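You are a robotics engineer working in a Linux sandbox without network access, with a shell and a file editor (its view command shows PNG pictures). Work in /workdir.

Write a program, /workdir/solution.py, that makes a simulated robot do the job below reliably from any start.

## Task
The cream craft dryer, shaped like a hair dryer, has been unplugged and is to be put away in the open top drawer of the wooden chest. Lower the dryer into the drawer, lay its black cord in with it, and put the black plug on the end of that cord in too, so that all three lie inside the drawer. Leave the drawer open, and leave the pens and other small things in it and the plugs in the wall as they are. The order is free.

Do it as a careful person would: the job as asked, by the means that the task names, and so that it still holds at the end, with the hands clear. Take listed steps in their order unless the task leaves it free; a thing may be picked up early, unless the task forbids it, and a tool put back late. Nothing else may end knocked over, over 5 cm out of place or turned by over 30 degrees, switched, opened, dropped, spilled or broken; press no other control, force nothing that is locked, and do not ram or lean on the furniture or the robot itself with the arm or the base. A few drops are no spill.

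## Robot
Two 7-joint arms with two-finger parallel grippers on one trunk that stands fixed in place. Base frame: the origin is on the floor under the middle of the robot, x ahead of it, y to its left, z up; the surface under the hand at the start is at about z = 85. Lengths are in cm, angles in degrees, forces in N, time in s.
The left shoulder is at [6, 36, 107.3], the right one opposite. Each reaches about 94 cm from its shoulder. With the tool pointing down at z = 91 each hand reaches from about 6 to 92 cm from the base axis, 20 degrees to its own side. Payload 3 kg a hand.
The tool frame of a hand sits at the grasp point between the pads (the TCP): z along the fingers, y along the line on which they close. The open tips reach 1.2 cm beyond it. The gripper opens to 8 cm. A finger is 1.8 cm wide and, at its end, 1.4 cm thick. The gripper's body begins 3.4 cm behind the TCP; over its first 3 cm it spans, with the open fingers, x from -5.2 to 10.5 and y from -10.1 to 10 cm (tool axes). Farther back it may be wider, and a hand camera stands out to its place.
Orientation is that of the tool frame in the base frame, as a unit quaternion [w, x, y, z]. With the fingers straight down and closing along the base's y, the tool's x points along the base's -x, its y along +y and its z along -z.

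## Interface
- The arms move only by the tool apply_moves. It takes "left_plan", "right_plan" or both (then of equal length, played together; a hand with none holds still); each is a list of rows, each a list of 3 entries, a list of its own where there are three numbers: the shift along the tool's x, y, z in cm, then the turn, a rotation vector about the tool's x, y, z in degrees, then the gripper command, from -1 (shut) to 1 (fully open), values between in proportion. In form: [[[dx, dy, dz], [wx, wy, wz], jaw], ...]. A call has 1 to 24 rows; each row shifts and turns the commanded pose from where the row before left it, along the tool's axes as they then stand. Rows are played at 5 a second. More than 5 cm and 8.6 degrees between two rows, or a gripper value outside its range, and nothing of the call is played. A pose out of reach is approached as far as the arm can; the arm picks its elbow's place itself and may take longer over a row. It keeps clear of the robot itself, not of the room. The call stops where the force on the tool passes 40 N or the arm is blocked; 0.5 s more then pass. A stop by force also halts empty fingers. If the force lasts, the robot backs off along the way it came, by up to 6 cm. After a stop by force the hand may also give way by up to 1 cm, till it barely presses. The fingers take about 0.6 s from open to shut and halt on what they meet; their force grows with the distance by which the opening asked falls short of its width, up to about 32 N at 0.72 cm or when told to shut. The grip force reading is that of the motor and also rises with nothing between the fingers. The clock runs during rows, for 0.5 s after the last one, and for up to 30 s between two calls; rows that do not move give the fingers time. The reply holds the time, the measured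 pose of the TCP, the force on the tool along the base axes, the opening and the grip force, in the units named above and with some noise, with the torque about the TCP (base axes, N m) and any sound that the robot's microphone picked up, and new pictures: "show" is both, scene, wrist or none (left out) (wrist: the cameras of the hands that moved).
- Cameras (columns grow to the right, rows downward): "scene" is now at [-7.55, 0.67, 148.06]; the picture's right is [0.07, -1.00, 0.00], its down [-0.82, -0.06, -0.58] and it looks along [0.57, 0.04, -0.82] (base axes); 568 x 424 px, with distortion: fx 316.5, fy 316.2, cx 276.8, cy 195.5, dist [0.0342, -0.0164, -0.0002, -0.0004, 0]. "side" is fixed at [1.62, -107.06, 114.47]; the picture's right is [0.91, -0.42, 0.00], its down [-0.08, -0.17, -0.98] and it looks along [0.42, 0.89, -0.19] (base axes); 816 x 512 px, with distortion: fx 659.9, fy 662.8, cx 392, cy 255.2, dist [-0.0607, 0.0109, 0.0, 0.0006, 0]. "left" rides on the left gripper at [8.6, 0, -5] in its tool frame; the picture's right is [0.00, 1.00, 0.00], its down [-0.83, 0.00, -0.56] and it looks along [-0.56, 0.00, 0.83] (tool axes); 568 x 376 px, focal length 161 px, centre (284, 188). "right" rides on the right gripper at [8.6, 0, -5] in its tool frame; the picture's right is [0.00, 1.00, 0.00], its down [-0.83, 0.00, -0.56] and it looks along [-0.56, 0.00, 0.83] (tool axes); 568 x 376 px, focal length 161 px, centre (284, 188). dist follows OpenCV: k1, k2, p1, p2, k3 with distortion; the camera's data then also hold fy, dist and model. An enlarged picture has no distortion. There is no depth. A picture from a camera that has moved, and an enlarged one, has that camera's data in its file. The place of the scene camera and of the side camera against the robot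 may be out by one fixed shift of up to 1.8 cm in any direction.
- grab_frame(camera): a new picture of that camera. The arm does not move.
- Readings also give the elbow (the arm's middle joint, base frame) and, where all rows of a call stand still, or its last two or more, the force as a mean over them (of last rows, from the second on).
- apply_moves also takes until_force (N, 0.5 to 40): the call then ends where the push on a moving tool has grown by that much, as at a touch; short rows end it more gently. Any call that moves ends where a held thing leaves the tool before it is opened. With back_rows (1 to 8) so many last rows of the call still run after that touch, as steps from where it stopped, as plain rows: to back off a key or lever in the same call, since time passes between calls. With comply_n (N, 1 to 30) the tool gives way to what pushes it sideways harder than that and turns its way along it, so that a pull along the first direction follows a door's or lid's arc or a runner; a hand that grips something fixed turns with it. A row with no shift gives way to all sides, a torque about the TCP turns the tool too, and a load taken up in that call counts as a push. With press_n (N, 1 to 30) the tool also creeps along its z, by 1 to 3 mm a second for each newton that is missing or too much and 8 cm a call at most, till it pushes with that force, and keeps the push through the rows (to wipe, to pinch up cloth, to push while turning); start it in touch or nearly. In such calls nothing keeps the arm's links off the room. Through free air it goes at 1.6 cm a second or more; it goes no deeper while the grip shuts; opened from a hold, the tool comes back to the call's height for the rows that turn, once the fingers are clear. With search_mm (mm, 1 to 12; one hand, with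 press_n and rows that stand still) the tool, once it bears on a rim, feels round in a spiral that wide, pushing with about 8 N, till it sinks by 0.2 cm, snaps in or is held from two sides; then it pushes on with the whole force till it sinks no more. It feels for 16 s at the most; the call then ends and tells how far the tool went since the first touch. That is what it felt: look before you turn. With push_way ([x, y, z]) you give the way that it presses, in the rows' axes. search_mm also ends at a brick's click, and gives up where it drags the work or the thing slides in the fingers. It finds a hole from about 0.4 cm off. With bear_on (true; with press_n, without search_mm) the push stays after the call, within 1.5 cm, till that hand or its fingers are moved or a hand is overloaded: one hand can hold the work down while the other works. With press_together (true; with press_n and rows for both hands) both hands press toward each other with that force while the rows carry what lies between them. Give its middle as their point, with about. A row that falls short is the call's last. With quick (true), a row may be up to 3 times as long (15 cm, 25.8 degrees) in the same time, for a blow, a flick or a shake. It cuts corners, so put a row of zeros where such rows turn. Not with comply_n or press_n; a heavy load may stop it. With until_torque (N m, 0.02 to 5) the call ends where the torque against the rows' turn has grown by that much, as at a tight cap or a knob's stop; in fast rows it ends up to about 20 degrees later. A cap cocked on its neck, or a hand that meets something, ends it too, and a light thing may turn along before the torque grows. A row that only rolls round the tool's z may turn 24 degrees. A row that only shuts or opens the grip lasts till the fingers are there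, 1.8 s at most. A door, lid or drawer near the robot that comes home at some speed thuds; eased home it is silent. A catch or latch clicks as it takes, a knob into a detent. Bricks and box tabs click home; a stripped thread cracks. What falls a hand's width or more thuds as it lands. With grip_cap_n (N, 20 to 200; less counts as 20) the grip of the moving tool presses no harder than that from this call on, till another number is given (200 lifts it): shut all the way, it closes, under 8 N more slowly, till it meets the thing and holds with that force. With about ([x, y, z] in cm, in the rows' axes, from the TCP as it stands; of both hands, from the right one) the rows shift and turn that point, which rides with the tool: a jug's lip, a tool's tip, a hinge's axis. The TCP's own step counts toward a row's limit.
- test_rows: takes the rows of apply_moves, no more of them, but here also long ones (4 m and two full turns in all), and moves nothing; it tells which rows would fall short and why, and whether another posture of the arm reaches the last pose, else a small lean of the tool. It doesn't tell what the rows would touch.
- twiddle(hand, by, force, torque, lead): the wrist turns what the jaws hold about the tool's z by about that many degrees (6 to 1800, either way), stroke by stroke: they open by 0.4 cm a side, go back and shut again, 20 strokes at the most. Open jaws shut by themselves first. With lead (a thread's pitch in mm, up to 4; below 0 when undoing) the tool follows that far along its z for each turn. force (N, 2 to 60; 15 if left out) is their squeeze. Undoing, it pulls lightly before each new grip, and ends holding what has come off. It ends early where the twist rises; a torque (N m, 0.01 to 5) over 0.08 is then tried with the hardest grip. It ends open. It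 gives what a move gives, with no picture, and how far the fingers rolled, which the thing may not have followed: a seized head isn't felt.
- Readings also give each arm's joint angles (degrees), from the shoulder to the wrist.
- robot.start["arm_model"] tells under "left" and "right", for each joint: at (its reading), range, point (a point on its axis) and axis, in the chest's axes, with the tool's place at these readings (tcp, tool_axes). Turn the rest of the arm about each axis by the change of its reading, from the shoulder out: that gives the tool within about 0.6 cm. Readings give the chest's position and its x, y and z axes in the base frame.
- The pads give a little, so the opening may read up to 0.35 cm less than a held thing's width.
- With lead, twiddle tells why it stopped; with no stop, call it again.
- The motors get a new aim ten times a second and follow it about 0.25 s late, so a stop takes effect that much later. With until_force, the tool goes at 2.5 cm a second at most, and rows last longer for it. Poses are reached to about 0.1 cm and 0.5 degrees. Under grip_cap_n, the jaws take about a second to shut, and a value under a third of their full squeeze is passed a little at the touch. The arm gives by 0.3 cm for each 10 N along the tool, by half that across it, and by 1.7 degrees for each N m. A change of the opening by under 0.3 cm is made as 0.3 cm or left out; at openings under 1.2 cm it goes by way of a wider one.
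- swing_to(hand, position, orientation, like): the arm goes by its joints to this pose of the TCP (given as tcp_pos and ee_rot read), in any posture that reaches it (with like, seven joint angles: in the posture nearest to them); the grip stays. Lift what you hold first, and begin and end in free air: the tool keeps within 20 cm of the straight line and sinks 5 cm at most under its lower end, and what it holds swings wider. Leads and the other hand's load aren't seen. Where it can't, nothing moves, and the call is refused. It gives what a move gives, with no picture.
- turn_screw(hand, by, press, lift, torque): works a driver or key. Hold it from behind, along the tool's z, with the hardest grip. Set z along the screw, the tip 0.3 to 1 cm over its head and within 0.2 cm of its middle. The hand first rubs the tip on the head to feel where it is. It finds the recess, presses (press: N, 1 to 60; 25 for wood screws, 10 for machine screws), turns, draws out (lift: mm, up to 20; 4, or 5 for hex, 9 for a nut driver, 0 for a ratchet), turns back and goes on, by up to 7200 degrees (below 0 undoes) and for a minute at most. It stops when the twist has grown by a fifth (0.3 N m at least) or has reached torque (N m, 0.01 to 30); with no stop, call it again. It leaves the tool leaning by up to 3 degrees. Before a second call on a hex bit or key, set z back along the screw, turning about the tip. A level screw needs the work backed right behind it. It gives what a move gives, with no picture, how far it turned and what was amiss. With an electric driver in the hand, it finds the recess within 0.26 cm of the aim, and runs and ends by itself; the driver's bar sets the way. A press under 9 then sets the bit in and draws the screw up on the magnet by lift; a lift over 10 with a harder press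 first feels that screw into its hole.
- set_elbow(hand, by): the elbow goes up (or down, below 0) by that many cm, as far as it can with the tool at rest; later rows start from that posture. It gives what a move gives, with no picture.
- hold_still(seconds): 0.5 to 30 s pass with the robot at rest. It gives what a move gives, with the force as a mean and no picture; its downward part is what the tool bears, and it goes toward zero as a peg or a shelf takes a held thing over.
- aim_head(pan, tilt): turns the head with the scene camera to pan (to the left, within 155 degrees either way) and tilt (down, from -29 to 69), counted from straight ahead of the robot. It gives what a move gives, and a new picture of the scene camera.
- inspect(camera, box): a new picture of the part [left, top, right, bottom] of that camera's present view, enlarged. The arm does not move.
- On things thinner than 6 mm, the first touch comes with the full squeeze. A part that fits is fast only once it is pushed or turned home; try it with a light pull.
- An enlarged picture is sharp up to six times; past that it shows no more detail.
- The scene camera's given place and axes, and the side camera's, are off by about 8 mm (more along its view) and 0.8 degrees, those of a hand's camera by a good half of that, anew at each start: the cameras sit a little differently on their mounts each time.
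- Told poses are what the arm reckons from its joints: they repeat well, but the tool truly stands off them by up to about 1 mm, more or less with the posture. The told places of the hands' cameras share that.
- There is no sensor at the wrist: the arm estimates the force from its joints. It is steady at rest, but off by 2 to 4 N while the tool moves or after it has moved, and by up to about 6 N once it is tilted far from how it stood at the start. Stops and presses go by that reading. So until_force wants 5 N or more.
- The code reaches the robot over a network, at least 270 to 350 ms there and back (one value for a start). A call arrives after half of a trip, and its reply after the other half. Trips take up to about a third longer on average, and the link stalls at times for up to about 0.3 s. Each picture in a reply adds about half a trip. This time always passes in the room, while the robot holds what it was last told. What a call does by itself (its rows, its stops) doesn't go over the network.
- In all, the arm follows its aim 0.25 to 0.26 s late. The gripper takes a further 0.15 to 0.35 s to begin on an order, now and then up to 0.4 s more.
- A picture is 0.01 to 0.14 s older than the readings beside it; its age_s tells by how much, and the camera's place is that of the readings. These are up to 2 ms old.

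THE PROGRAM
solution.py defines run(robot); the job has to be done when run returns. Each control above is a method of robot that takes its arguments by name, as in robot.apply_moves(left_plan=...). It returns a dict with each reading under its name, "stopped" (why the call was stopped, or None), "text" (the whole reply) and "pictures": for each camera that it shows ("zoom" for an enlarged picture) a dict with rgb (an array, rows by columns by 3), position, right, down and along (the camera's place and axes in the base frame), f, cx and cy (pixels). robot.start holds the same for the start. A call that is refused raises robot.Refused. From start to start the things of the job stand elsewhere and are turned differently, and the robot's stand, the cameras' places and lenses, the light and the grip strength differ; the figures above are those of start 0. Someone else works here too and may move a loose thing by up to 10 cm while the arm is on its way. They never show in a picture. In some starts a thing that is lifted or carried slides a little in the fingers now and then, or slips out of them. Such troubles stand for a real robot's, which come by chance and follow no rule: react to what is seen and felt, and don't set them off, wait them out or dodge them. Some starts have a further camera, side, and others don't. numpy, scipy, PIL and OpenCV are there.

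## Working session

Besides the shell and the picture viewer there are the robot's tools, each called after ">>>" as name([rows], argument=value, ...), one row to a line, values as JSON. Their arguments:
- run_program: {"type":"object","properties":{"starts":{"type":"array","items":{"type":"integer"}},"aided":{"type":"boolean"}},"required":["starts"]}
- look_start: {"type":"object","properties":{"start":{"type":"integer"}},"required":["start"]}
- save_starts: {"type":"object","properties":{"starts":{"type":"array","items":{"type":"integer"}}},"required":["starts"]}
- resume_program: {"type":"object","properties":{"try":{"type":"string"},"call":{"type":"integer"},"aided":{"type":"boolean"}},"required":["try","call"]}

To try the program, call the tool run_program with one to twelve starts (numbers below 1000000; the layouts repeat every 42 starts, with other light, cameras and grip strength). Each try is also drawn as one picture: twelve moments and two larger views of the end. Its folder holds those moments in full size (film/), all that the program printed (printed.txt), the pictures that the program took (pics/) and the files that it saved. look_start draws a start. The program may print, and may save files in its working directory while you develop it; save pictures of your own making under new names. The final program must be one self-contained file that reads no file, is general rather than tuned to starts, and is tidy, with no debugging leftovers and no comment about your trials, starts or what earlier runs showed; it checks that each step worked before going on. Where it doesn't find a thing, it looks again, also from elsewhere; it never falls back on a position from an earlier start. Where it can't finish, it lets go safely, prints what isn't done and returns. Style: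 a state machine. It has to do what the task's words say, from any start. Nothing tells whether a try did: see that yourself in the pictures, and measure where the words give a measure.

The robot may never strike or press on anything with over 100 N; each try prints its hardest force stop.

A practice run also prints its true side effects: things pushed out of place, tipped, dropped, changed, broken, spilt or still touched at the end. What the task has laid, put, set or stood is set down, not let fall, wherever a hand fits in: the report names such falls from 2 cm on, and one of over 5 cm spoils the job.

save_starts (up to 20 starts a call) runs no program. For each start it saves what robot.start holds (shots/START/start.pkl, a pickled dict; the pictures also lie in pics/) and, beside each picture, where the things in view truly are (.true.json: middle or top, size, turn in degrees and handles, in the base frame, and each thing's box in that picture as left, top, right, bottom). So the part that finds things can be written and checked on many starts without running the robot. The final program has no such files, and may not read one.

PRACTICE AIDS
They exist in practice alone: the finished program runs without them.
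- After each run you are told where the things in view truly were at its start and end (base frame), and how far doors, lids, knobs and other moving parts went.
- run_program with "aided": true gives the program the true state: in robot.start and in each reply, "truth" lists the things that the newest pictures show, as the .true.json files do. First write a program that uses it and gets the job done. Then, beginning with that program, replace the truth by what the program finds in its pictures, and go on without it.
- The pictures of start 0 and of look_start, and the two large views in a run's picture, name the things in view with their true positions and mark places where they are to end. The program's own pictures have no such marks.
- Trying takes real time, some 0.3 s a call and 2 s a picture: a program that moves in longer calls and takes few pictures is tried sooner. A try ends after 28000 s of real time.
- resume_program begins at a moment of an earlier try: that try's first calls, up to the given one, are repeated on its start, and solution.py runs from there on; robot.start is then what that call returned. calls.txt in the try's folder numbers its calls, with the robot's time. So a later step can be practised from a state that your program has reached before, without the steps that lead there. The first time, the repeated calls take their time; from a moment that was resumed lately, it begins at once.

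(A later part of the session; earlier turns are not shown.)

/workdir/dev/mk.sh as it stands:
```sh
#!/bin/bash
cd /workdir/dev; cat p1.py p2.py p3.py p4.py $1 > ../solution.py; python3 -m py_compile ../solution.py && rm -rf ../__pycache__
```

```bash
cd /workdir/dev; cat dbg.py logs.sh ends.py sum.sh ed.py
```

```text
# ======== development wrapper (not part of the final program)
import pickle, traceback, time
LOG=open('log.txt','w')
def say(*a): print(*a,file=LOG); LOG.flush()
HOME={'pencil0':(39.4,-7.8,-99),'pencil1':(40.5,31.2,-121),'eraser0':(51.9,-17.1,-91),'eraser1':(60.8,42,-61),'marker pen':(50.4,4.4,-88),'art brush':(61.3,18.5,-89),'highlighter':(61.1,-5.3,-95)}
class Spy:
    def __init__(s,robot): s.r=robot; s.start=robot.start; s.Refused=robot.Refused; s.T={}; s.take(robot.start); s.n=0
    def take(s,o):
        for t in o.get('truth',[]):
            n=t['name']
            if n in('pencil','eraser'): n+=str(int(t['centre'][1]>19))
            s.T[n]=t
    def __getattr__(s,n):
        def f(**k):
            o=getattr(s.r,n)(**k); s.take(o); s.n+=1; s.t=o.get('t',0)
            if o.get('stopped') and not('as was asked' in o['stopped'] and k.get('until_force')==6):
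                say('  STOP',s.n,o['t'],o['stopped'][:60],*[(h[0],(np.array(o[h+'_tcp_pos'])-OO()).round(1).tolist(),o[h+'_ft_force'],o[h+'_width']) for h in('left','right') if h+'_plan' in k])
            return o
        return f
def OO(): return J.chest.origin if J.chest else np.zeros(3)
def rel(p): return '('+' '.join('%.1f'%v for v in p[:3]-OO())+'|'+' '.join('%.0f'%v for v in p[3:])+')'
def wrap(name,after):
    f=getattr(Job,name)
    def g(self,*a,**k):
        r=f(self,*a,**k); after(self,r,*a); return r
    setattr(Job,name,g)
SEQ=[]; VIEWS=[]
for st in State:
    if st is not State.END: wrap(st.name.lower(),lambda j,r,st=st:SEQ.append(f'{st.name[:6]}@{j.robot.n}'))
def closed(j,r,thing,grasp):
    t=j.robot.T.get('craft dryer'+(' plug' if thing=='plug' else '')); e=''
    if t: e=(grasp[:3]-(np.array(t['centre'])+(turn(z=t['yaw'])@[-.1,5.1,.3] if thing=='dryer' else 0))).round(1)
    say(' ',thing,rel(grasp),'off',e,'w',j.arms.width(HAND[thing]),'' if r else 'MISSED')
wrap('close_on',closed)
wrap('overview',lambda j,r:VIEWS.append((r,j.chest,j.opening,dict(j.robot.T))))
def pens(T):
    if not T: return ''
    O=np.array(T['top craft chest drawer inside']['top'])-[49.2,10,63.6]; s=''
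    for n,t in T.items():
        if n in HOME:
            c=np.array(t['centre'])-O; d=np.hypot(*(c[:2]-HOME[n][:2])); a=(t['yaw']-HOME[n][2]+90)%180-90
            if d>.4 or abs(a)>2: s+=f' {n} {d:.1f} {a:.0f};'
    return s
def clear(j,side):
    m=j.robot.start['arm_model'][side]; q=j.arms.reading[side+'_joint angles']; R=np.eye(3); t=np.zeros(3); P=[]; A=[]
    for p,a,at,v in zip(m['point'],m['axis'],m['at'],q):
        p=np.array(p); P.append(R@p+t+[0,0,107.31]); A.append(R@a); r=Rotation.from_rotvec(np.array(a)*np.radians(v-at)).as_matrix(); t=R@(p-r@p)+t; R=R@r
    return 'q56 %.0f %.0f W %s bx %.0f'%(q[4],q[5],j.chest.into(P[5]).round().astype(int).tolist(),j.chest.into(P[5]-8*A[5])[0])
_lg=Job.let_go
def lg(j,side):
    if j.arms.pose(side)[2]<80 and j.arms.opening[side]==0:
        if j.robot.T: j.robot.grab_frame(camera=side)
        say('  rel',side[0],rel(j.arms.pose(side)),'',pens(j.robot.T))
    return _lg(j,side)
Job.let_go=lg
_vi=View.__init__
def vi(s,*a): s.hid=[]; _vi(s,*a); s.args=({k:v for k,v in a[0].items()},a[1] if a[1:] else 0)
_hi=View.hide
def hi(s,p): s.hid+=list(p); return _hi(s,p)
View.hide=hi
View.__init__=vi
def pack(v): return (*v.args,list(v.hid),(v.white,v.cast))
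def packf(f): return f and (f.origin,f.axes)
FITS=[]; _fp=fit_plug; _fd=fit_dryer
def fit_plug(views,spot):
    r=_fp(views,spot); FITS.append(('plug',J.robot.n,[pack(v) for v in views],spot,packf(r),J.robot.T.get('craft dryer plug'))); SEQ.append('p' if r else '!p'); return r
def fit_dryer(view,spot,near):
    r=_fd(view,spot,near); FITS.append(('dryer',J.robot.n,[pack(view)],spot,packf(r),J.robot.T.get('craft dryer'),near)); SEQ.append('d' if r else '!d'); return r
def run(robot):
    global J
    J=Job(Spy(robot))
    try: J.run()
    except Exception: say(traceback.format_exc()); raise
    finally:
        T=J.robot.T; s=''
        if T:
            O=np.array(T['top craft chest drawer inside']['top'])-[49.2,10,63.6]
            s='END'+pens(T)+f" cordtop {T['craft dryer cord']['top_z']} plug "+rel(np.array(T['craft dryer plug']['centre']))
        say(' ',' '.join(SEQ),'t=%.0f'%J.robot.t); say(' ',s,'OUTSIDE' if J.outside else 'ok',*J.outside)
        pickle.dump(dict(views=[([(h,pack(w)) for h,w in r],packf(c),o,t) for r,c,o,t in VIEWS],fits=FITS),open('views.pkl','wb'))
#!/bin/bash
cd /workdir; for d in runs/$1_start*; do echo "== $d"; cat $d/log.txt; grep -v '^Done' $d/printed.txt; done
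from show import *
run=sys.argv[1]; ims=[]; labs=[]
ds=[f'../runs/{run}_start{n}' for n in sys.argv[2:]] or sorted(glob.glob(f'../runs/{run}_start*'),key=lambda d:int(d.split('start')[1]))
exec(open('p1.py').read()+open('p2.py').read())
for d in ds:
    V=pickle.load(open(d+'/views.pkl','rb'))['views']; vs,c,o,t=V[-1]; c=Frame(*c); v=View(*vs[1][1])
    pts=c.out(grid((-34,10),(-46,46),FLOOR+1,.2)); ims.append(v.sample(v.rgb,pts).clip(0,255).astype(np.uint8)[::-1,::-1]); labs.append(d.split('start')[1])
tile(ims,3,460,labels=labs)
#!/bin/bash
# summary of a run number: logs, and the last N zooms of each start
cd /workdir; N=${2:-2}; for d in runs/$1_start*; do echo "== $d"; cat $d/log.txt; done
python3 dev/tile.py dev/t.png ${3:-4} ${4:-426} $(for d in runs/$1_start*; do ls $d/pics/*zoom.png | tail -$N; done)
def sub(f,*pairs):
    s=open(f).read()
    for a,b in zip(pairs[::2],pairs[1::2]):
        if isinstance(a,tuple):
            i=s.index(a[0]); j=s.index(a[1],i) if a[1] else len(s); s=s[:i]+b+s[j:]
        else:
            assert s.count(a)==1,(f,a,s.count(a)); s=s.replace(a,b)
    open(f,'w').write(s)
```

```bash
cd /workdir/dev; cat ../runs/030_start39/log.txt; ./mk.sh dbg.py; wc -l ../solution.py
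```

```text
  plug (24.6 13.3 1.8|56 0 0) off [ 0.3  0.6 -0.1] w 3.56 
  dryer (22.4 -20.3 6.4|-1 10 0) off [0.2 0.  0.2] w 7.19 
  TEST DROP left 2
  rel r (-6.7 -17.3 -17.3|-0 10 0)   pencil1 0.5 9;
  STOP 56 142.2 stopped in row 12 (left hand): the arm was blocked (forearm  ('l', [-10.7, 21.2, -18.0], [-1.6, 1.4, -0.7], 6.14)
  plug (-9.7 21.1 -19.1|-84 10 -10) off [0.1 0.3 0.4] w 6.14 MISSED
  STOP 72 182.8 stopped in row 12 (left hand): the arm was blocked (forearm  ('l', [-9.9, 21.3, -18.4], [-3.7, 1.0, 0.6], 6.14)
  plug (-9.7 21.1 -19.1|-84 10 -10) off [-0.   0.3  0.4] w 3.76 
  rel l (-5.8 23.7 -18.3|-15 4 -0)   pencil1 0.5 9; pencil0 1.3 6;
  d p SURVEY@13 p p TAKE_P@24 d d TAKE_D@31 CARRY@32 done LOWER@37 LOWER@38 SET_DO@43 p FIND@46 p p TAKE_P@60 p FIND@63 p p TAKE_P@77 d FIND@79 CARRY@80 LOWER@81 SET_DO@90 p FIND@93 CHECK@100 t=249
  END pencil1 0.5 9; pencil0 0.8 6; cordtop 65.8 plug (-6.7 23.7 -19.5|) ok
1226 ../solution.py
```

>>> run_program(starts=[18,7,13,16,19,30,31,33,35,36,38,6], aided=true)

```text
start 18: the program ran to its end; ended at 159 s after 70 calls; force stops 0; side effects: none; picture: runs/031_start18/film.png
truly, at the start (base frame, cm): craft dryer middle [77.5, -10.1, 90.9], turned 0.0 degrees; top craft chest drawer inside top [49.2, 15.0, 63.6], turned -90.0 degrees; craft dryer cord middle [61.1, -1.7, 86.6]; craft dryer plug middle [72.1, 29.9, 87.1], turned 2.0 degrees; light box power button middle [63.8, -19.5, 87.2], slid to -0.0 (shut 0.0, open 0.2); dryer switch middle [73.8, -12.8, 91.5], slid to 0.0 (shut 0.0, open 1.4); rubber stamp middle [65.0, 55.0, 88.9], turned 0.0 degrees; desk lamp middle [80.9, 45.0, 107.8], turned -90.0 degrees; light box middle [77.8, -3.0, 86.1], turned -90.0 degrees;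 desk lamp switch middle [88.1, 40.3, 87.2], slid to -0.0 (shut 0.0, open 0.2); eraser middle [51.9, -12.1, 64.1], turned -91.0 degrees; desk fan vanes middle [81.1, -54.0, 111.5], turned to 0.0 degrees (shut 0.0, open 180.0); desk fan speed dial middle [78.3, -54.0, 89.7], turned to 0.0 degrees (shut 0.0, open 120.0)
truly, at the end (base frame, cm): craft dryer middle [49.5, -7.8, 67.2], turned 0.0 degrees; top craft chest drawer inside top [49.2, 15.0, 63.6], turned -90.0 degrees; craft dryer cord middle [43.5, 6.9, 64.5]; craft dryer plug middle [49.9, 39.3, 65.6], turned 54.0 degrees; rubber stamp middle [65.0, 55.0, 88.9], turned 0.0 degrees
truly, parts that move: light box power button slides from 0 (shut) to 2 (open) mm: -0 at the start, -0 to -0 on the way, -0 at the end; dryer switch slides from 0 (shut) to 14 (open) mm: 0 at the start, 0 to 0 on the way, 0 at the end; desk lamp switch slides from 0 (shut) to 2 (open) mm: -0 at the start, -0 to -0 on the way, -0 at the end; desk fan vanes turns from 0 (shut) to 180 (open) degrees: 0 at the start, 0 to 0 on the way, 0 at the end; desk fan speed dial turns from 0 (shut) to 120 (open) degrees: 0 at the start, 0 to 0 on the way, 0 at the end; top craft chest drawer slides from 0 (shut) to 393 (open) mm: 300 at the start, 300 to 300 on the way, 300 at the end; middle craft chest drawer slides from 0 (shut) to 393 (open) mm: 0 at the start, 0 to 0 on the way, 0 at the end
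Done: the dryer, its cord and its plug lie inside the drawer.

start 7: the program ran to its end; ended at 140 s after 59 calls; force stops 0; side effects: none; picture: runs/031_start7/film.png
truly, at the start (base frame, cm): craft dryer middle [77.5, -10.1, 90.9], turned 0.0 degrees; top craft chest drawer inside top [49.2, 15.0, 63.6], turned -90.0 degrees; craft dryer cord middle [57.1, 6.8, 84.2]; craft dryer plug middle [56.8, 37.1, 86.6], turned -114.0 degrees; desk lamp middle [80.9, 45.0, 107.8], turned -90.0 degrees; rubber stamp middle [65.0, 55.0, 88.9], turned 0.0 degrees; desk fan vanes middle [81.1, -54.0, 111.5], turned to 0.0 degrees (shut 0.0, open 180.0); desk fan speed dial middle [78.3, -54.0, 89.7], turned to 0.0 degrees (shut 0.0, open 120.0); light box middle [77.8, -3.0, 86.1], turned -90.0 degrees
truly, at the end (base frame, cm): craft dryer middle [49.3, -7.4, 67.2], turned 0.0 degrees; top craft chest drawer inside top [49.2, 15.0, 63.6], turned -90.0 degrees; craft dryer cord middle [37.0, 10.9, 64.8]; craft dryer plug middle [50.0, 37.4, 65.7], turned -132.0 degrees; rubber stamp middle [65.0, 55.0, 88.9], turned 0.0 degrees
truly, parts that move: desk fan vanes turns from 0 (shut) to 180 (open) degrees: 0 at the start, 0 to 0 on the way, 0 at the end; desk fan speed dial turns from 0 (shut) to 120 (open) degrees: 0 at the start, 0 to 0 on the way, 0 at the end; light box power button slides from 0 (shut) to 2 (open) mm: -0 at the start, -0 to -0 on the way, -0 at the end; dryer switch slides from 0 (shut) to 14 (open) mm: 0 at the start, 0 to 0 on the way, 0 at the end; top craft chest drawer slides from 0 (shut) to 393 (open) mm: 300 at the start, 300 to 300.1 on the way, 300.1 at the end; desk lamp switch slides from 0 (shut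) to 2 (open) mm: -0 at the start, -0 to -0 on the way, -0 at the end; middle craft chest drawer slides from 0 (shut) to 393 (open) mm: 0 at the start, 0 to 0 on the way, 0 at the end
Done: the dryer, its cord and its plug lie inside the drawer.

start 13: the program ran to its end; ended at 159 s after 70 calls; force stops 0; side effects: none; picture: runs/031_start13/film.png
truly, at the start (base frame, cm): craft dryer middle [77.5, -15.1, 90.9], turned 0.0 degrees; top craft chest drawer inside top [49.2, 10.0, 63.6], turned -90.0 degrees; craft dryer cord middle [75.7, 2.3, 87.3]; craft dryer plug middle [87.2, 27.3, 86.9], turned 89.0 degrees; light box power button middle [63.8, -24.5, 87.2], slid to -0.0 (shut 0.0, open 0.2); dryer switch middle [73.8, -17.8, 91.5], slid to 0.0 (shut 0.0, open 1.4); rubber stamp middle [65.0, 50.0, 88.9], turned 0.0 degrees; desk lamp middle [80.9, 40.0, 107.8], turned -90.0 degrees; light box middle [77.8, -8.0, 86.1], turned -90.0 degrees; top craft chest drawer middle [42.5, 10.0, 68.1], slid to 30.0 (shut 0.0, open 39.3); art brush middle [61.3, 18.5, 64.0], turned -89.0 degrees; pencil middle [40.5, 31.2, 63.9], turned -121.0 degrees; eraser middle [60.8, 42.0, 64.1], turned -61.0 degrees
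truly, at the end (base frame, cm): craft dryer middle [49.4, -13.0, 67.2], turned 1.0 degrees; top craft chest drawer inside top [49.2, 10.0, 63.6], turned -90.0 degrees; craft dryer cord middle [43.0, 5.7, 64.5]; craft dryer plug middle [48.4, 33.7, 65.5], turned 107.0 degrees; rubber stamp middle [65.0, 50.0, 88.9], turned 0.0 degrees
truly, parts that move: light box power button slides from 0 (shut) to 2 (open) mm: -0 at the start, -0 to -0 on the way, -0 at the end; dryer switch slides from 0 (shut) to 14 (open) mm: 0 at the start, 0 to 0 on the way, 0 at the end; top craft chest drawer slides from 0 (shut) to 393 (open) mm: 300 at the start, 300 to 300 on the way, 300 at the end; desk lamp switch slides from 0 (shut) to 2 (open) mm: -0 at the start, -0 to -0 on the way, -0 at the end; middle craft chest drawer slides from 0 (shut) to 393 (open) mm: 0 at the start, 0 to 0 on the way, 0 at the end
Done: the dryer, its cord and its plug lie inside the drawer.

start 16: the program ran to its end; ended at 245 s after 100 calls; force stops 0; side effects: none; picture: runs/031_start16/film.png
truly, at the start (base frame, cm): craft dryer middle [77.5, -10.1, 90.9], turned 0.0 degrees; top craft chest drawer inside top [49.2, 15.0, 63.6], turned -90.0 degrees; craft dryer cord middle [68.3, 3.1, 88.8]; craft dryer plug middle [84.2, 28.1, 86.8], turned 77.0 degrees; light box power button middle [63.8, -19.5, 87.2], slid to -0.0 (shut 0.0, open 0.2); dryer switch middle [73.8, -12.8, 91.5], slid to 0.0 (shut 0.0, open 1.4); rubber stamp middle [65.0, 55.0, 88.9], turned 0.0 degrees; desk lamp middle [80.9, 45.0, 107.8], turned -90.0 degrees; light box middle [77.8, -3.0, 86.1], turned -90.0 degrees; desk lamp switch middle [88.1, 40.3, 87.2], slid to -0.0 (shut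 0.0, open 0.2); desk fan vanes middle [81.1, -54.0, 111.5], turned to 0.0 degrees (shut 0.0, open 180.0)
truly, at the end (base frame, cm): craft dryer middle [49.4, -7.7, 67.2], turned 0.0 degrees; top craft chest drawer inside top [49.2, 15.0, 63.6], turned -90.0 degrees; craft dryer cord middle [37.4, 6.8, 66.1]; craft dryer plug middle [47.6, 37.7, 65.3], turned 81.0 degrees; rubber stamp middle [65.0, 55.0, 88.9], turned 0.0 degrees
truly, parts that move: light box power button slides from 0 (shut) to 2 (open) mm: -0 at the start, -0 to -0 on the way, -0 at the end; dryer switch slides from 0 (shut) to 14 (open) mm: 0 at the start, 0 to 0 on the way, 0 at the end; desk lamp switch slides from 0 (shut) to 2 (open) mm: -0 at the start, -0 to -0 on the way, -0 at the end; desk fan vanes turns from 0 (shut) to 180 (open) degrees: 0 at the start, 0 to 0 on the way, 0 at the end; top craft chest drawer slides from 0 (shut) to 393 (open) mm: 300 at the start, 300 to 300 on the way, 300 at the end; middle craft chest drawer slides from 0 (shut) to 393 (open) mm: 0 at the start, 0 to 0 on the way, 0 at the end
Done: the dryer, its cord and its plug lie inside the drawer.

start 19: the program ran to its end; ended at 136 s after 56 calls; force stops 0; side effects: none; picture: runs/031_start19/film.png
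truly, at the start (base frame, cm): craft dryer middle [77.5, -5.1, 90.9], turned 0.0 degrees; top craft chest drawer inside top [49.2, 20.0, 63.6], turned -90.0 degrees; craft dryer cord middle [67.2, 10.0, 87.5]; craft dryer plug middle [86.8, 34.9, 87.1], turned -102.0 degrees; light box power button middle [63.8, -14.5, 87.2], slid to -0.0 (shut 0.0, open 0.2); dryer switch middle [73.8, -7.8, 91.5], slid to 0.0 (shut 0.0, open 1.4); light box middle [77.8, 2.0, 86.1], turned -90.0 degrees; rubber stamp middle [65.0, 60.0, 88.9], turned 0.0 degrees; desk lamp middle [80.9, 50.0, 107.8], turned -90.0 degrees; eraser middle [51.9, -7.1, 64.1], turned -91.0 degrees; light box plug middle [103.8, -14.0, 100.0], turned -90.0 degrees; light box cord middle [100.0, -9.0, 87.8]; desk fan vanes middle [81.1, -49.0, 111.5], turned to 0.0 degrees (shut 0.0, open 180.0); pencil middle [40.5, 41.2, 63.9], turned -121.0 degrees; top craft chest drawer middle [42.5, 20.0, 68.1], slid to 30.0 (shut 0.0, open 39.3); highlighter middle [61.1, 4.7, 64.4], turned -95.0 degrees
truly, at the end (base frame, cm): craft dryer middle [48.4, -2.1, 67.2], turned 1.0 degrees; top craft chest drawer inside top [49.2, 20.0, 63.6], turned -90.0 degrees; craft dryer cord middle [36.7, 14.4, 65.0]; craft dryer plug middle [50.1, 44.5, 65.7], turned -94.0 degrees; rubber stamp middle [65.0, 60.0, 88.9], turned 0.0 degrees; pencil middle [40.5, 41.2, 63.9], turned -121.0 degrees
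truly, parts that move: light box power button slides from 0 (shut) to 2 (open) mm: -0 at the start, -0 to -0 on the way, -0 at the end; dryer switch slides from 0 (shut) to 14 (open) mm: 0 at the start, 0 to 0 on the way, 0 at the end; desk fan vanes turns from 0 (shut) to 180 (open) degrees: 0 at the start, 0 to 0 on the way, 0 at the end; top craft chest drawer slides from 0 (shut) to 393 (open) mm: 300 at the start, 300 to 300 on the way, 300 at the end; desk lamp switch slides from 0 (shut) to 2 (open) mm: -0 at the start, -0 to -0 on the way, -0 at the end
Done: the dryer, its cord and its plug lie inside the drawer.

start 30: the program ran to its end; ended at 187 s after 77 calls; force stops 0; side effects: dryer was dropped, not set down; craft dryer was let fall 27 cm into its place; picture: runs/031_start30/film.png
truly, at the start (base frame, cm): craft dryer middle [77.5, -15.1, 90.9], turned 0.0 degrees; top craft chest drawer inside top [49.2, 10.0, 63.6], turned -90.0 degrees; craft dryer cord middle [57.5, -1.0, 85.1]; craft dryer plug middle [57.2, 29.4, 87.2], turned -149.0 degrees; light box power button middle [63.8, -24.5, 87.2], slid to -0.0 (shut 0.0, open 0.2); dryer switch middle [73.8, -17.8, 91.5], slid to 0.0 (shut 0.0, open 1.4); light box middle [77.8, -8.0, 86.1], turned -90.0 degrees; desk fan vanes middle [81.1, -59.0, 111.5], turned to 0.0 degrees (shut 0.0, open 180.0); rubber stamp middle [65.0, 50.0, 88.9], turned 0.0 degrees; eraser middle [51.9, -17.1, 64.1], turned -91.0 degrees
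truly, at the end (base frame, cm): craft dryer middle [43.2, -10.2, 65.9], turned 178.0 degrees; top craft chest drawer inside top [49.1, 10.0, 63.6], turned -90.0 degrees; craft dryer cord middle [55.6, 6.7, 65.2]; craft dryer plug middle [48.7, 34.3, 65.1], turned 38.0 degrees; rubber stamp middle [65.0, 50.0, 88.9], turned 0.0 degrees
truly, parts that move: light box power button slides from 0 (shut) to 2 (open) mm: -0 at the start, -0 to -0 on the way, -0 at the end; dryer switch slides from 0 (shut) to 14 (open) mm: 0 at the start, 0 to 0 on the way, -0 at the end; desk fan vanes turns from 0 (shut) to 180 (open) degrees: 0 at the start, 0 to 0 on the way, 0 at the end; top craft chest drawer slides from 0 (shut) to 393 (open) mm: 300 at the start, 300 to 300.8 on the way, 300.8 at the end; desk lamp switch slides from 0 (shut) to 2 (open) mm: -0 at the start, -0 to -0 on the way, -0 at the end; middle craft chest drawer slides from 0 (shut) to 393 (open) mm: 0 at the start, 0 to 0 on the way, 0 at the end
Done: the dryer, its cord and its plug lie inside the drawer.

start 31: the program ran to its end; ended at 204 s after 84 calls; force stops 0; side effects: none; picture: runs/031_start31/film.png
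truly, at the start (base frame, cm): craft dryer middle [82.5, -10.1, 90.9], turned 0.0 degrees; top craft chest drawer inside top [54.2, 15.0, 63.6], turned -90.0 degrees; craft dryer cord middle [77.3, 8.6, 87.1]; craft dryer plug middle [90.4, 30.8, 87.0], turned -171.0 degrees; light box power button middle [68.8, -19.5, 87.2], slid to -0.0 (shut 0.0, open 0.2); dryer switch middle [78.8, -12.8, 91.5], slid to 0.0 (shut 0.0, open 1.4); rubber stamp middle [70.0, 55.0, 88.9], turned 0.0 degrees; light box middle [82.8, -3.0, 86.1], turned -90.0 degrees; desk lamp middle [85.9, 45.0, 107.8], turned -90.0 degrees; desk lamp switch middle [93.1, 40.3, 87.2], slid to -0.0 (shut 0.0, open 0.2)
truly, at the end (base frame, cm): craft dryer middle [54.4, -7.9, 67.2], turned 1.0 degrees; top craft chest drawer inside top [54.2, 15.0, 63.6], turned -90.0 degrees; craft dryer cord middle [45.7, 10.2, 64.3]; craft dryer plug middle [54.4, 37.9, 65.5], turned -135.0 degrees; rubber stamp middle [70.0, 55.0, 88.9], turned 0.0 degrees
truly, parts that move: light box power button slides from 0 (shut) to 2 (open) mm: -0 at the start, -0 to -0 on the way, -0 at the end; dryer switch slides from 0 (shut) to 14 (open) mm: 0 at the start, 0 to 0 on the way, 0 at the end; desk lamp switch slides from 0 (shut) to 2 (open) mm: -0 at the start, -0 to -0 on the way, -0 at the end; top craft chest drawer slides from 0 (shut) to 393 (open) mm: 300 at the start, 300 to 300 on the way, 300 at the end; middle craft chest drawer slides from 0 (shut) to 393 (open) mm: 0 at the start, 0 to 0 on the way, 0 at the end
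Done: the dryer, its cord and its plug lie inside the drawer.

start 33: the program ran to its end; ended at 139 s after 62 calls; force stops 0; side effects: none; picture: runs/031_start33/film.png
truly, at the start (base frame, cm): craft dryer middle [77.5, -15.1, 90.9], turned 0.0 degrees; top craft chest drawer inside top [49.2, 10.0, 63.6], turned -90.0 degrees; craft dryer cord middle [57.7, -18.4, 84.6]; craft dryer plug middle [57.8, 0.6, 87.1], turned 26.0 degrees; light box power button middle [63.8, -24.5, 87.2], slid to -0.0 (shut 0.0, open 0.2); dryer switch middle [73.8, -17.8, 91.5], slid to 0.0 (shut 0.0, open 1.4); light box middle [77.8, -8.0, 86.1], turned -90.0 degrees; top craft chest drawer middle [42.5, 10.0, 68.1], slid to 30.0 (shut 0.0, open 39.3); desk fan vanes middle [81.1, -59.0, 111.5], turned to 0.0 degrees (shut 0.0, open 180.0); rubber stamp middle [65.0, 50.0, 88.9], turned 0.0 degrees; desk fan speed dial middle [78.3, -59.0, 89.7], turned to 0.0 degrees (shut 0.0, open 120.0); eraser middle [51.9, -17.1, 64.1], turned -91.0 degrees; pencil middle [40.5, 31.2, 63.9], turned -121.0 degrees; desk fan middle [85.3, -59.0, 104.9], turned -90.0 degrees; marker pen middle [50.4, 4.4, 64.5], turned -88.0 degrees
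truly, at the end (base frame, cm): craft dryer middle [50.4, -12.3, 67.1], turned 0.0 degrees; top craft chest drawer inside top [49.2, 10.0, 63.6], turned -90.0 degrees; craft dryer cord middle [48.1, 5.1, 64.4]; craft dryer plug middle [50.9, 33.9, 65.8], turned 45.0 degrees; rubber stamp middle [65.0, 50.0, 88.9], turned 0.0 degrees
truly, parts that move: light box power button slides from 0 (shut) to 2 (open) mm: -0 at the start, -0 to -0 on the way, -0 at the end; dryer switch slides from 0 (shut) to 14 (open) mm: 0 at the start, 0 to 0 on the way, -0 at the end; top craft chest drawer slides from 0 (shut) to 393 (open) mm: 300 at the start, 300 to 300 on the way, 300 at the end; desk fan vanes turns from 0 (shut) to 180 (open) degrees: 0 at the start, 0 to 0 on the way, 0 at the end; desk fan speed dial turns from 0 (shut) to 120 (open) degrees: 0 at the start, 0 to 0 on the way, 0 at the end; desk lamp switch slides from 0 (shut) to 2 (open) mm: -0 at the start, -0 to -0 on the way, -0 at the end; middle craft chest drawer slides from 0 (shut) to 393 (open) mm: 0 at the start, 0 to 0 on the way, 0 at the end
Done: the dryer, its cord and its plug lie inside the drawer.

start 35: the program ran to its end; ended at 160 s after 67 calls; force stops 0; side effects: none; picture: runs/031_start35/film.png
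truly, at the start (base frame, cm): craft dryer middle [77.5, -15.1, 90.9], turned 0.0 degrees; top craft chest drawer inside top [49.2, 10.0, 63.6], turned -90.0 degrees; craft dryer cord middle [66.9, 4.1, 87.0]; craft dryer plug middle [73.8, 28.3, 86.9], turned 168.0 degrees; light box power button middle [63.8, -24.5, 87.2], slid to -0.0 (shut 0.0, open 0.2); dryer switch middle [73.8, -17.8, 91.5], slid to 0.0 (shut 0.0, open 1.4); light box middle [77.8, -8.0, 86.1], turned -90.0 degrees; rubber stamp middle [65.0, 50.0, 88.9], turned 0.0 degrees; top craft chest drawer middle [42.5, 10.0, 68.1], slid to 30.0 (shut 0.0, open 39.3)
truly, at the end (base frame, cm): craft dryer middle [49.4, -12.4, 67.2], turned 1.0 degrees; top craft chest drawer inside top [49.2, 10.0, 63.6], turned -90.0 degrees; craft dryer cord middle [38.5, 5.9, 64.3]; craft dryer plug middle [50.5, 32.8, 65.5], turned -139.0 degrees; rubber stamp middle [65.0, 50.0, 88.9], turned 0.0 degrees
truly, parts that move: light box power button slides from 0 (shut) to 2 (open) mm: -0 at the start, -0 to -0 on the way, -0 at the end; dryer switch slides from 0 (shut) to 14 (open) mm: 0 at the start, 0 to 0 on the way, 0 at the end; top craft chest drawer slides from 0 (shut) to 393 (open) mm: 300 at the start, 300 to 300 on the way, 300 at the end; desk lamp switch slides from 0 (shut) to 2 (open) mm: -0 at the start, -0 to -0 on the way, -0 at the end
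Done: the dryer, its cord and its plug lie inside the drawer.

start 36: the program ran to its end; ended at 142 s after 59 calls; force stops 0; side effects: none; picture: runs/031_start36/film.png
truly, at the start (base frame, cm): craft dryer middle [82.5, -5.1, 90.9], turned 0.0 degrees; top craft chest drawer inside top [54.2, 20.0, 63.6], turned -90.0 degrees; craft dryer cord middle [79.2, 14.4, 87.2]; craft dryer plug middle [89.5, 36.4, 87.0], turned 146.0 degrees; dryer switch middle [78.8, -7.8, 91.5], slid to 0.0 (shut 0.0, open 1.4); light box power button middle [68.8, -14.5, 87.2], slid to -0.0 (shut 0.0, open 0.2); light box middle [82.8, 2.0, 86.1], turned -90.0 degrees; light box plug middle [108.8, -14.0, 100.0], turned -90.0 degrees; light box cord middle [105.0, -9.0, 87.8]; rubber stamp middle [70.0, 60.0, 88.9], turned 0.0 degrees; eraser middle [56.9, -7.1, 64.1], turned -91.0 degrees; desk fan vanes middle [86.1, -49.0, 111.5], turned to 0.0 degrees (shut 0.0, open 180.0); top craft chest drawer middle [47.5, 20.0, 68.1], slid to 30.0 (shut 0.0, open 39.3); highlighter middle [66.1, 4.7, 64.4], turned -95.0 degrees; desk fan speed dial middle [83.3, -49.0, 89.7], turned to 0.0 degrees (shut 0.0, open 120.0); desk fan middle [90.3, -49.0, 104.9], turned -90.0 degrees
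truly, at the end (base frame, cm): craft dryer middle [54.2, -2.4, 67.2], turned 0.0 degrees; top craft chest drawer inside top [54.2, 20.0, 63.6], turned -90.0 degrees; craft dryer cord middle [48.9, 18.1, 64.3]; craft dryer plug middle [55.4, 41.8, 65.5], turned 140.0 degrees
truly, parts that move: dryer switch slides from 0 (shut) to 14 (open) mm: 0 at the start, 0 to 0 on the way, 0 at the end; light box power button slides from 0 (shut) to 2 (open) mm: -0 at the start, -0 to -0 on the way, -0 at the end; desk fan vanes turns from 0 (shut) to 180 (open) degrees: 0 at the start, 0 to 0 on the way, 0 at the end; top craft chest drawer slides from 0 (shut) to 393 (open) mm: 300 at the start, 300 to 300 on the way, 300 at the end; desk fan speed dial turns from 0 (shut) to 120 (open) degrees: 0 at the start, 0 to 0 on the way, 0 at the end; desk lamp switch slides from 0 (shut) to 2 (open) mm: -0 at the start, -0 to -0 on the way, -0 at the end; middle craft chest drawer slides from 0 (shut) to 393 (open) mm: 0 at the start, 0 to 0 on the way, 0 at the end
Done: the dryer, its cord and its plug lie inside the drawer.

start 38: the program ran to its end; ended at 182 s after 74 calls; force stops 0; side effects: none; picture: runs/031_start38/film.png
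truly, at the start (base frame, cm): craft dryer middle [77.5, -5.1, 90.9], turned 0.0 degrees; top craft chest drawer inside top [49.2, 20.0, 63.6], turned -90.0 degrees; craft dryer cord middle [68.6, 2.9, 88.9]; craft dryer plug middle [83.6, 30.3, 87.1], turned -20.0 degrees; rubber stamp middle [65.0, 60.0, 88.9], turned 0.0 degrees; desk fan vanes middle [81.1, -49.0, 111.5], turned to 0.0 degrees (shut 0.0, open 180.0); desk lamp middle [80.9, 50.0, 107.8], turned -90.0 degrees; desk fan speed dial middle [78.3, -49.0, 89.7], turned to 0.0 degrees (shut 0.0, open 120.0); paint palette middle [72.8, -81.0, 85.2], turned -85.0 degrees; desk fan middle [85.3, -49.0, 104.9], turned -90.0 degrees
truly, at the end (base frame, cm): craft dryer middle [49.8, -3.0, 67.0], turned -1.0 degrees; top craft chest drawer inside top [49.2, 20.0, 63.6], turned -90.0 degrees; craft dryer cord middle [47.4, 11.2, 65.7]; craft dryer plug middle [48.6, 43.3, 65.7], turned 37.0 degrees; rubber stamp middle [65.0, 60.0, 88.9], turned 0.0 degrees; pencil middle [40.5, 41.2, 63.9], turned -121.0 degrees
truly, parts that move: desk fan vanes turns from 0 (shut) to 180 (open) degrees: 0 at the start, 0 to 0 on the way, 0 at the end; desk fan speed dial turns from 0 (shut) to 120 (open) degrees: 0 at the start, 0 to 0 on the way, 0 at the end; light box power button slides from 0 (shut) to 2 (open) mm: -0 at the start, -0 to -0 on the way, -0 at the end; dryer switch slides from 0 (shut) to 14 (open) mm: 0 at the start, 0 to 0 on the way, -0 at the end; top craft chest drawer slides from 0 (shut) to 393 (open) mm: 300 at the start, 300 to 300 on the way, 300 at the end; desk lamp switch slides from 0 (shut) to 2 (open) mm: -0 at the start, -0 to -0 on the way, -0 at the end; middle craft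 chest drawer slides from 0 (shut) to 393 (open) mm: 0 at the start, 0 to 0 on the way, 0 at the end
Done: the dryer, its cord and its plug lie inside the drawer.

start 6: the program ran to its end; ended at 137 s after 57 calls; force stops 0; side effects: none; picture: runs/031_start6/film.png
truly, at the start (base frame, cm): craft dryer middle [77.5, -10.1, 90.9], turned 0.0 degrees; top craft chest drawer inside top [49.2, 15.0, 63.6], turned -90.0 degrees; craft dryer cord middle [73.5, 5.7, 87.2]; craft dryer plug middle [84.7, 28.4, 86.9], turned 86.0 degrees; dryer switch middle [73.8, -12.8, 91.5], slid to 0.0 (shut 0.0, open 1.4); light box power button middle [63.8, -19.5, 87.2], slid to -0.0 (shut 0.0, open 0.2); light box middle [77.8, -3.0, 86.1], turned -90.0 degrees; desk lamp middle [80.9, 45.0, 107.8], turned -90.0 degrees; rubber stamp middle [65.0, 55.0, 88.9], turned 0.0 degrees; light box plug middle [103.8, -19.0, 100.0], turned -90.0 degrees; desk lamp switch middle [88.1, 40.3, 87.2], slid to -0.0 (shut 0.0, open 0.2); light box cord middle [100.0, -14.0, 87.8]; desk fan vanes middle [81.1, -54.0, 111.5], turned to 0.0 degrees (shut 0.0, open 180.0); desk lamp cord middle [98.8, 25.9, 87.7]; desk lamp plug middle [103.8, 21.0, 100.0], turned -90.0 degrees; desk fan speed dial middle [78.3, -54.0, 89.7], turned to 0.0 degrees (shut 0.0, open 120.0)
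truly, at the end (base frame, cm): craft dryer middle [49.6, -7.4, 67.2], turned 1.0 degrees; top craft chest drawer inside top [49.2, 15.0, 63.6], turned -90.0 degrees; craft dryer cord middle [43.1, 10.6, 64.5]; craft dryer plug middle [48.1, 38.7, 65.5], turned 93.0 degrees; rubber stamp middle [65.0, 55.0, 88.9], turned 0.0 degrees
truly, parts that move: dryer switch slides from 0 (shut) to 14 (open) mm: 0 at the start, 0 to 0 on the way, 0 at the end; light box power button slides from 0 (shut) to 2 (open) mm: -0 at the start, -0 to -0 on the way, -0 at the end; desk lamp switch slides from 0 (shut) to 2 (open) mm: -0 at the start, -0 to -0 on the way, -0 at the end; desk fan vanes turns from 0 (shut) to 180 (open) degrees: 0 at the start, 0 to 0 on the way, 0 at the end; desk fan speed dial turns from 0 (shut) to 120 (open) degrees: 0 at the start, 0 to 0 on the way, 0 at the end; top craft chest drawer slides from 0 (shut) to 393 (open) mm: 300 at the start, 300 to 300 on the way, 300 at the end
Done: the dryer, its cord and its plug lie inside the drawer.
```

```bash
cd /workdir; dev/logs.sh 031; cat runs/031_start30/calls.txt | cut -c1-220 | sed -n 25,80p; ls runs/031_start30 runs/031_start30/film
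```

```text
== runs/031_start13
  plug (32.9 16.8 2.3|1 20 10) off [ 0.8 -0.1  0.4] w 3.77 
  dryer (22.4 -20.3 6.5|-0 10 0) off [0.  0.2 0.3] w 7.17 
  rel l (-5.7 23.7 -18.5|1 4 -0)  
  rel r (-5.7 -18.3 -17.2|0 10 0)  
  d p SURVEY@13 p TAKE_P@21 p FIND@24 p p TAKE_P@35 d d TAKE_D@42 CARRY@43 LOWER@44 SET_DO@58 p FIND@61 d FIND@63 CHECK@70 t=159
  END cordtop 66.5 plug (-6.6 23.2 -19.5|) ok
== runs/031_start16
  plug (30.8 14.2 2.6|-12 5 10) off [1.8 0.5 0.8] w 2.38 
  dryer (22.2 -19.7 6.6|-0 10 0) off [0.  0.  0.4] w 7.18 
  rel l (-5.8 23.7 -18.8|-12 4 -0)  
  rel r (-5.9 -17.3 -17.0|0 10 0)  
  d p SURVEY@13 p p p p p p p p TAKE_P@39 p FIND@42 p p p p p p TAKE_P@67 d d TAKE_D@74 CARRY@75 LOWER@76 SET_DO@88 p FIND@91 d FIND@93 CHECK@100 t=244
  END cordtop 71.9 plug (-7.6 23.1 -19.7|) ok
== runs/031_start18
  plug (17.2 14.9 2.0|-88 0 10) off [ 0.1 -0.5 -0.1] w 3.55 
  dryer (22.4 -19.5 6.6|-0 10 0) off [-0.1  0.   0.4] w 7.2 
  STOP 31 70.1 stopped in row 11 (right hand): the held thing left the tool ('r', [13.0, -17.2, 10.9], [-0.5, -1.0, 9.1], 0.0)
  dryer (15.4 -17.0 6.6|4 10 0) off [-0.2  0.1  0.4] w 7.2 
  rel l (-5.8 23.7 -19.2|-15 4 -0)  
  rel r (-5.9 -17.2 -17.0|0 10 -1)  
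  d p SURVEY@13 p p TAKE_P@24 d d TAKE_D@35 d FIND@37 d d TAKE_D@44 CARRY@45 LOWER@46 SET_DO@58 p FIND@61 d FIND@63 CHECK@70 t=159
  END cordtop 66.1 plug (-5.1 24.8 -19.4|) ok
== runs/031_start19
  plug (31.9 14.7 2.2|-12 15 0) off [ 0.3 -0.1 -0. ] w 3.58 
  dryer (22.5 -20.2 6.5|-1 10 0) off [0.3 0.1 0.3] w 7.18 
  rel l (-5.9 23.7 -19.2|-13 4 -0)  
  rel r (-6.7 -17.2 -17.2|-0 10 0)  
  d p SURVEY@13 p p TAKE_P@23 d d TAKE_D@30 CARRY@31 LOWER@32 SET_DO@44 p FIND@47 d FIND@49 CHECK@56 t=136
  END cordtop 69.6 plug (-5.1 24.3 -19.3|) ok
== runs/031_start30
  plug (3.1 18.2 1.8|-89 0 5) off [ 1.  -1.6 -0.3] w 2.36 
  dryer (22.3 -19.6 6.7|-0 10 0) off [ 0.1 -0.   0.5] w 7.16 
  STOP 39 93.5 stopped in row 11 (right hand): the held thing left the tool ('l', [-7.5, 25.7, 9.2], [-1.8, -1.7, 0.0], 2.36) ('r', [-7.6, -17.3, 9.1], [1.7, 1.3, -0.2], 6.17)
  rel l (-4.9 25.8 -19.3|-15 4 -0)   pencil0 8.8 -2; art brush 3.7 11;
  d p SURVEY@13 p p p p TAKE_P@31 d d TAKE_D@38 CARRY@42 !d !d !d !d !d !d !d !d !d !d !d !d !d !d !d !d !d !d !d !d FIND@50 !d !d !d !d !d !d !d d FIND@56 CARRY@57 LOWER@58 SET_DO@65 p FIND@68 TAKE_D@68 !d d FIND@70 CHECK@77 t=187
  END pencil0 8.8 -2; art brush 3.7 11; cordtop 70.9 plug (-6.5 24.7 -19.9|) ok
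== runs/031_start31
  plug (30.3 16.8 3.0|-80 20 15) off [-0.6  0.5  0.9] w 3.59 
  plug (10.7 12.9 1.8|-81 0 0) off [-0.   0.3 -0.2] w 3.65 
  dryer (22.5 -19.5 6.4|-1 14 0) off [ 0.2 -0.   0.2] w 7.18 
  rel l (-5.7 23.6 -19.8|-15 4 -0)  
  rel r (-5.6 -17.3 -17.1|1 14 0)   pencil1 1.3 2;
  d p SURVEY@13 p p p p TAKE_P@37 p FIND@40 p p TAKE_P@51 d d TAKE_D@58 CARRY@59 LOWER@60 SET_DO@72 p FIND@75 d FIND@77 CHECK@84 t=204
  END pencil1 1.3 2; cordtop 65.5 plug (-5.6 23.4 -19.5|) ok
== runs/031_start33
  plug (2.7 -9.5 2.4|-64 0 0) off [ 0.  -0.1  0.2] w 3.56 
  dryer (22.3 -20.0 6.6|-9 10 0) off [0.1 0.1 0.4] w 7.18 
  rel l (-5.9 23.6 -17.3|-15 4 -0)  
  rel r (-5.7 -17.3 -16.5|1 10 2)   marker pen 0.3 -3;
  d p SURVEY@13 p p TAKE_P@27 d d TAKE_D@34 CARRY@35 LOWER@36 SET_DO@50 p FIND@53 d FIND@55 CHECK@62 t=139
  END marker pen 0.3 -3; cordtop 66.0 plug (-4.4 23.8 -19.2|) ok
== runs/031_start35
  plug (18.9 18.9 1.9|-101 5 25) off [ 0.1  0.6 -0. ] w 3.56 
  dryer (22.5 -20.0 6.6|-1 10 0) off [0.1 0.1 0.4] w 7.17 
  rel l (-5.4 23.6 -18.4|-15 3 -0)  
  rel r (-5.7 -17.2 -17.1|-0 11 -0)  
  d p SURVEY@13 p p p p TAKE_P@32 d d TAKE_D@39 CARRY@40 LOWER@41 SET_DO@55 p FIND@58 d FIND@60 CHECK@67 t=160
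  END cordtop 65.5 plug (-4.6 22.9 -19.5|) ok
== runs/031_start36
  plug (29.7 16.9 2.0|53 15 15) off [ 0.3  0.4 -0. ] w 3.61 
  dryer (22.3 -19.9 6.5|0 18 0) off [0.  0.1 0.3] w 7.2 
  rel l (-5.8 23.7 -19.1|15 4 0)  
  rel r (-5.8 -17.2 -16.9|0 16 0)  
  d p SURVEY@13 p p TAKE_P@25 d d TAKE_D@33 CARRY@34 LOWER@35 SET_DO@47 p FIND@50 d FIND@52 CHECK@59 t=142
  END cordtop 65.9 plug (-4.7 21.9 -19.5|) ok
== runs/031_start38
  plug (28.4 10.0 2.2|-109 0 0) off [-0.  -0.1  0. ] w 3.56 
  dryer (22.3 -20.2 6.5|-0 10 0) off [0.1 0.  0.3] w 7.17 
  rel l (-6.0 22.7 -19.2|-15 4 -0)  
  rel r (-6.0 -18.4 -15.9|0 10 -0)   marker pen 1.0 -1;
  !d !d !d p SURVEY@13 p p p p TAKE_P@31 !d !d !d !d !d !d !d !d !d !d d FIND@39 d d TAKE_D@46 CARRY@47 LOWER@48 SET_DO@62 p FIND@65 d FIND@67 CHECK@74 t=182
  END marker pen 1.0 -1; cordtop 69.3 plug (-6.6 23.1 -19.3|) ok
== runs/031_start6
  plug (30.3 13.5 2.0|1 20 5) off [0.6 0.1 0.1] w 3.56 
  dryer (22.3 -20.0 6.5|-1 10 0) off [0.1 0.1 0.3] w 7.16 
  rel l (-6.0 23.6 -18.6|2 4 0)  
  rel r (-5.7 -17.3 -17.2|0 10 -0)  
  d p SURVEY@13 p p TAKE_P@24 d d TAKE_D@31 CARRY@32 LOWER@33 SET_DO@45 p FIND@48 d FIND@50 CHECK@57 t=136
  END cordtop 65.9 plug (-7.1 23.7 -19.5|) ok
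== runs/031_start7
  plug (1.1 22.3 1.9|-23 5 0) off [-0.6  0.2  0.3] w 3.56 
  dryer (22.4 -20.0 6.5|-0 10 0) off [0.2 0.  0.3] w 7.17 
  rel l (-5.7 23.6 -18.6|-15 4 0)   pencil0 2.8 4;
  rel r (-5.6 -17.3 -16.8|-0 10 -0)   pencil1 1.0 4; pencil0 2.3 10;
  d p SURVEY@13 p p TAKE_P@24 d d TAKE_D@31 CARRY@32 LOWER@33 SET_DO@47 p FIND@50 d FIND@52 CHECK@59 t=140
  END pencil1 1.0 4; pencil0 2.3 10; cordtop 68.6 plug (-5.2 22.5 -19.3|) ok
25 48.3 s grab_frame
26 48.8 s inspect
27 51.6 s apply_moves
28 54.8 s apply_moves
29 57.1 s apply_moves
30 61.3 s apply_moves
31 63.1 s swing_to
32 68.4 s apply_moves
33 68.7 s grab_frame
34 72.5 s apply_moves
35 72.9 s grab_frame
36 77.7 s apply_moves
37 79.7 s apply_moves
38 83.0 s apply_moves
39 93.5 s apply_moves
40 94.8 s hold_still
41 96.1 s apply_moves
42 97.9 s apply_moves
43 99.5 s apply_moves
44 99.9 s grab_frame
45 104.7 s apply_moves
46 105.0 s grab_frame
47 110.2 s apply_moves
48 110.6 s grab_frame
49 116.9 s apply_moves
50 117.2 s grab_frame
51 122.4 s apply_moves
52 122.7 s grab_frame
53 127.8 s apply_moves
54 128.1 s grab_frame
55 133.7 s apply_moves
56 134.1 s grab_frame
57 143.2 s apply_moves
58 154.2 s apply_moves
59 157.6 s apply_moves
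60 158.9 s hold_still
61 159.2 s grab_frame
62 161.0 s apply_moves
63 162.3 s apply_moves
64 164.1 s apply_moves
65 168.2 s apply_moves
66 169.6 s apply_moves
67 169.9 s grab_frame
68 170.6 s inspect
69 174.0 s apply_moves
70 174.3 s grab_frame
71 177.3 s apply_moves
72 177.8 s grab_frame
73 178.3 s grab_frame
74 181.3 s apply_moves
75 181.7 s grab_frame
76 182.3 s grab_frame
77 186.7 s apply_moves
runs/031_start30:
calls.txt
film
film.png
log.txt
pics
printed.txt
solution.py
views.pkl

runs/031_start30/film:
00_0s.png
01_10s.png
02_26s.png
03_38s.png
04_55s.png
05_68s.png
06_93s.png
07_105s.png
08_128s.png
09_143s.png
10_174s.png
11_187s.png
```

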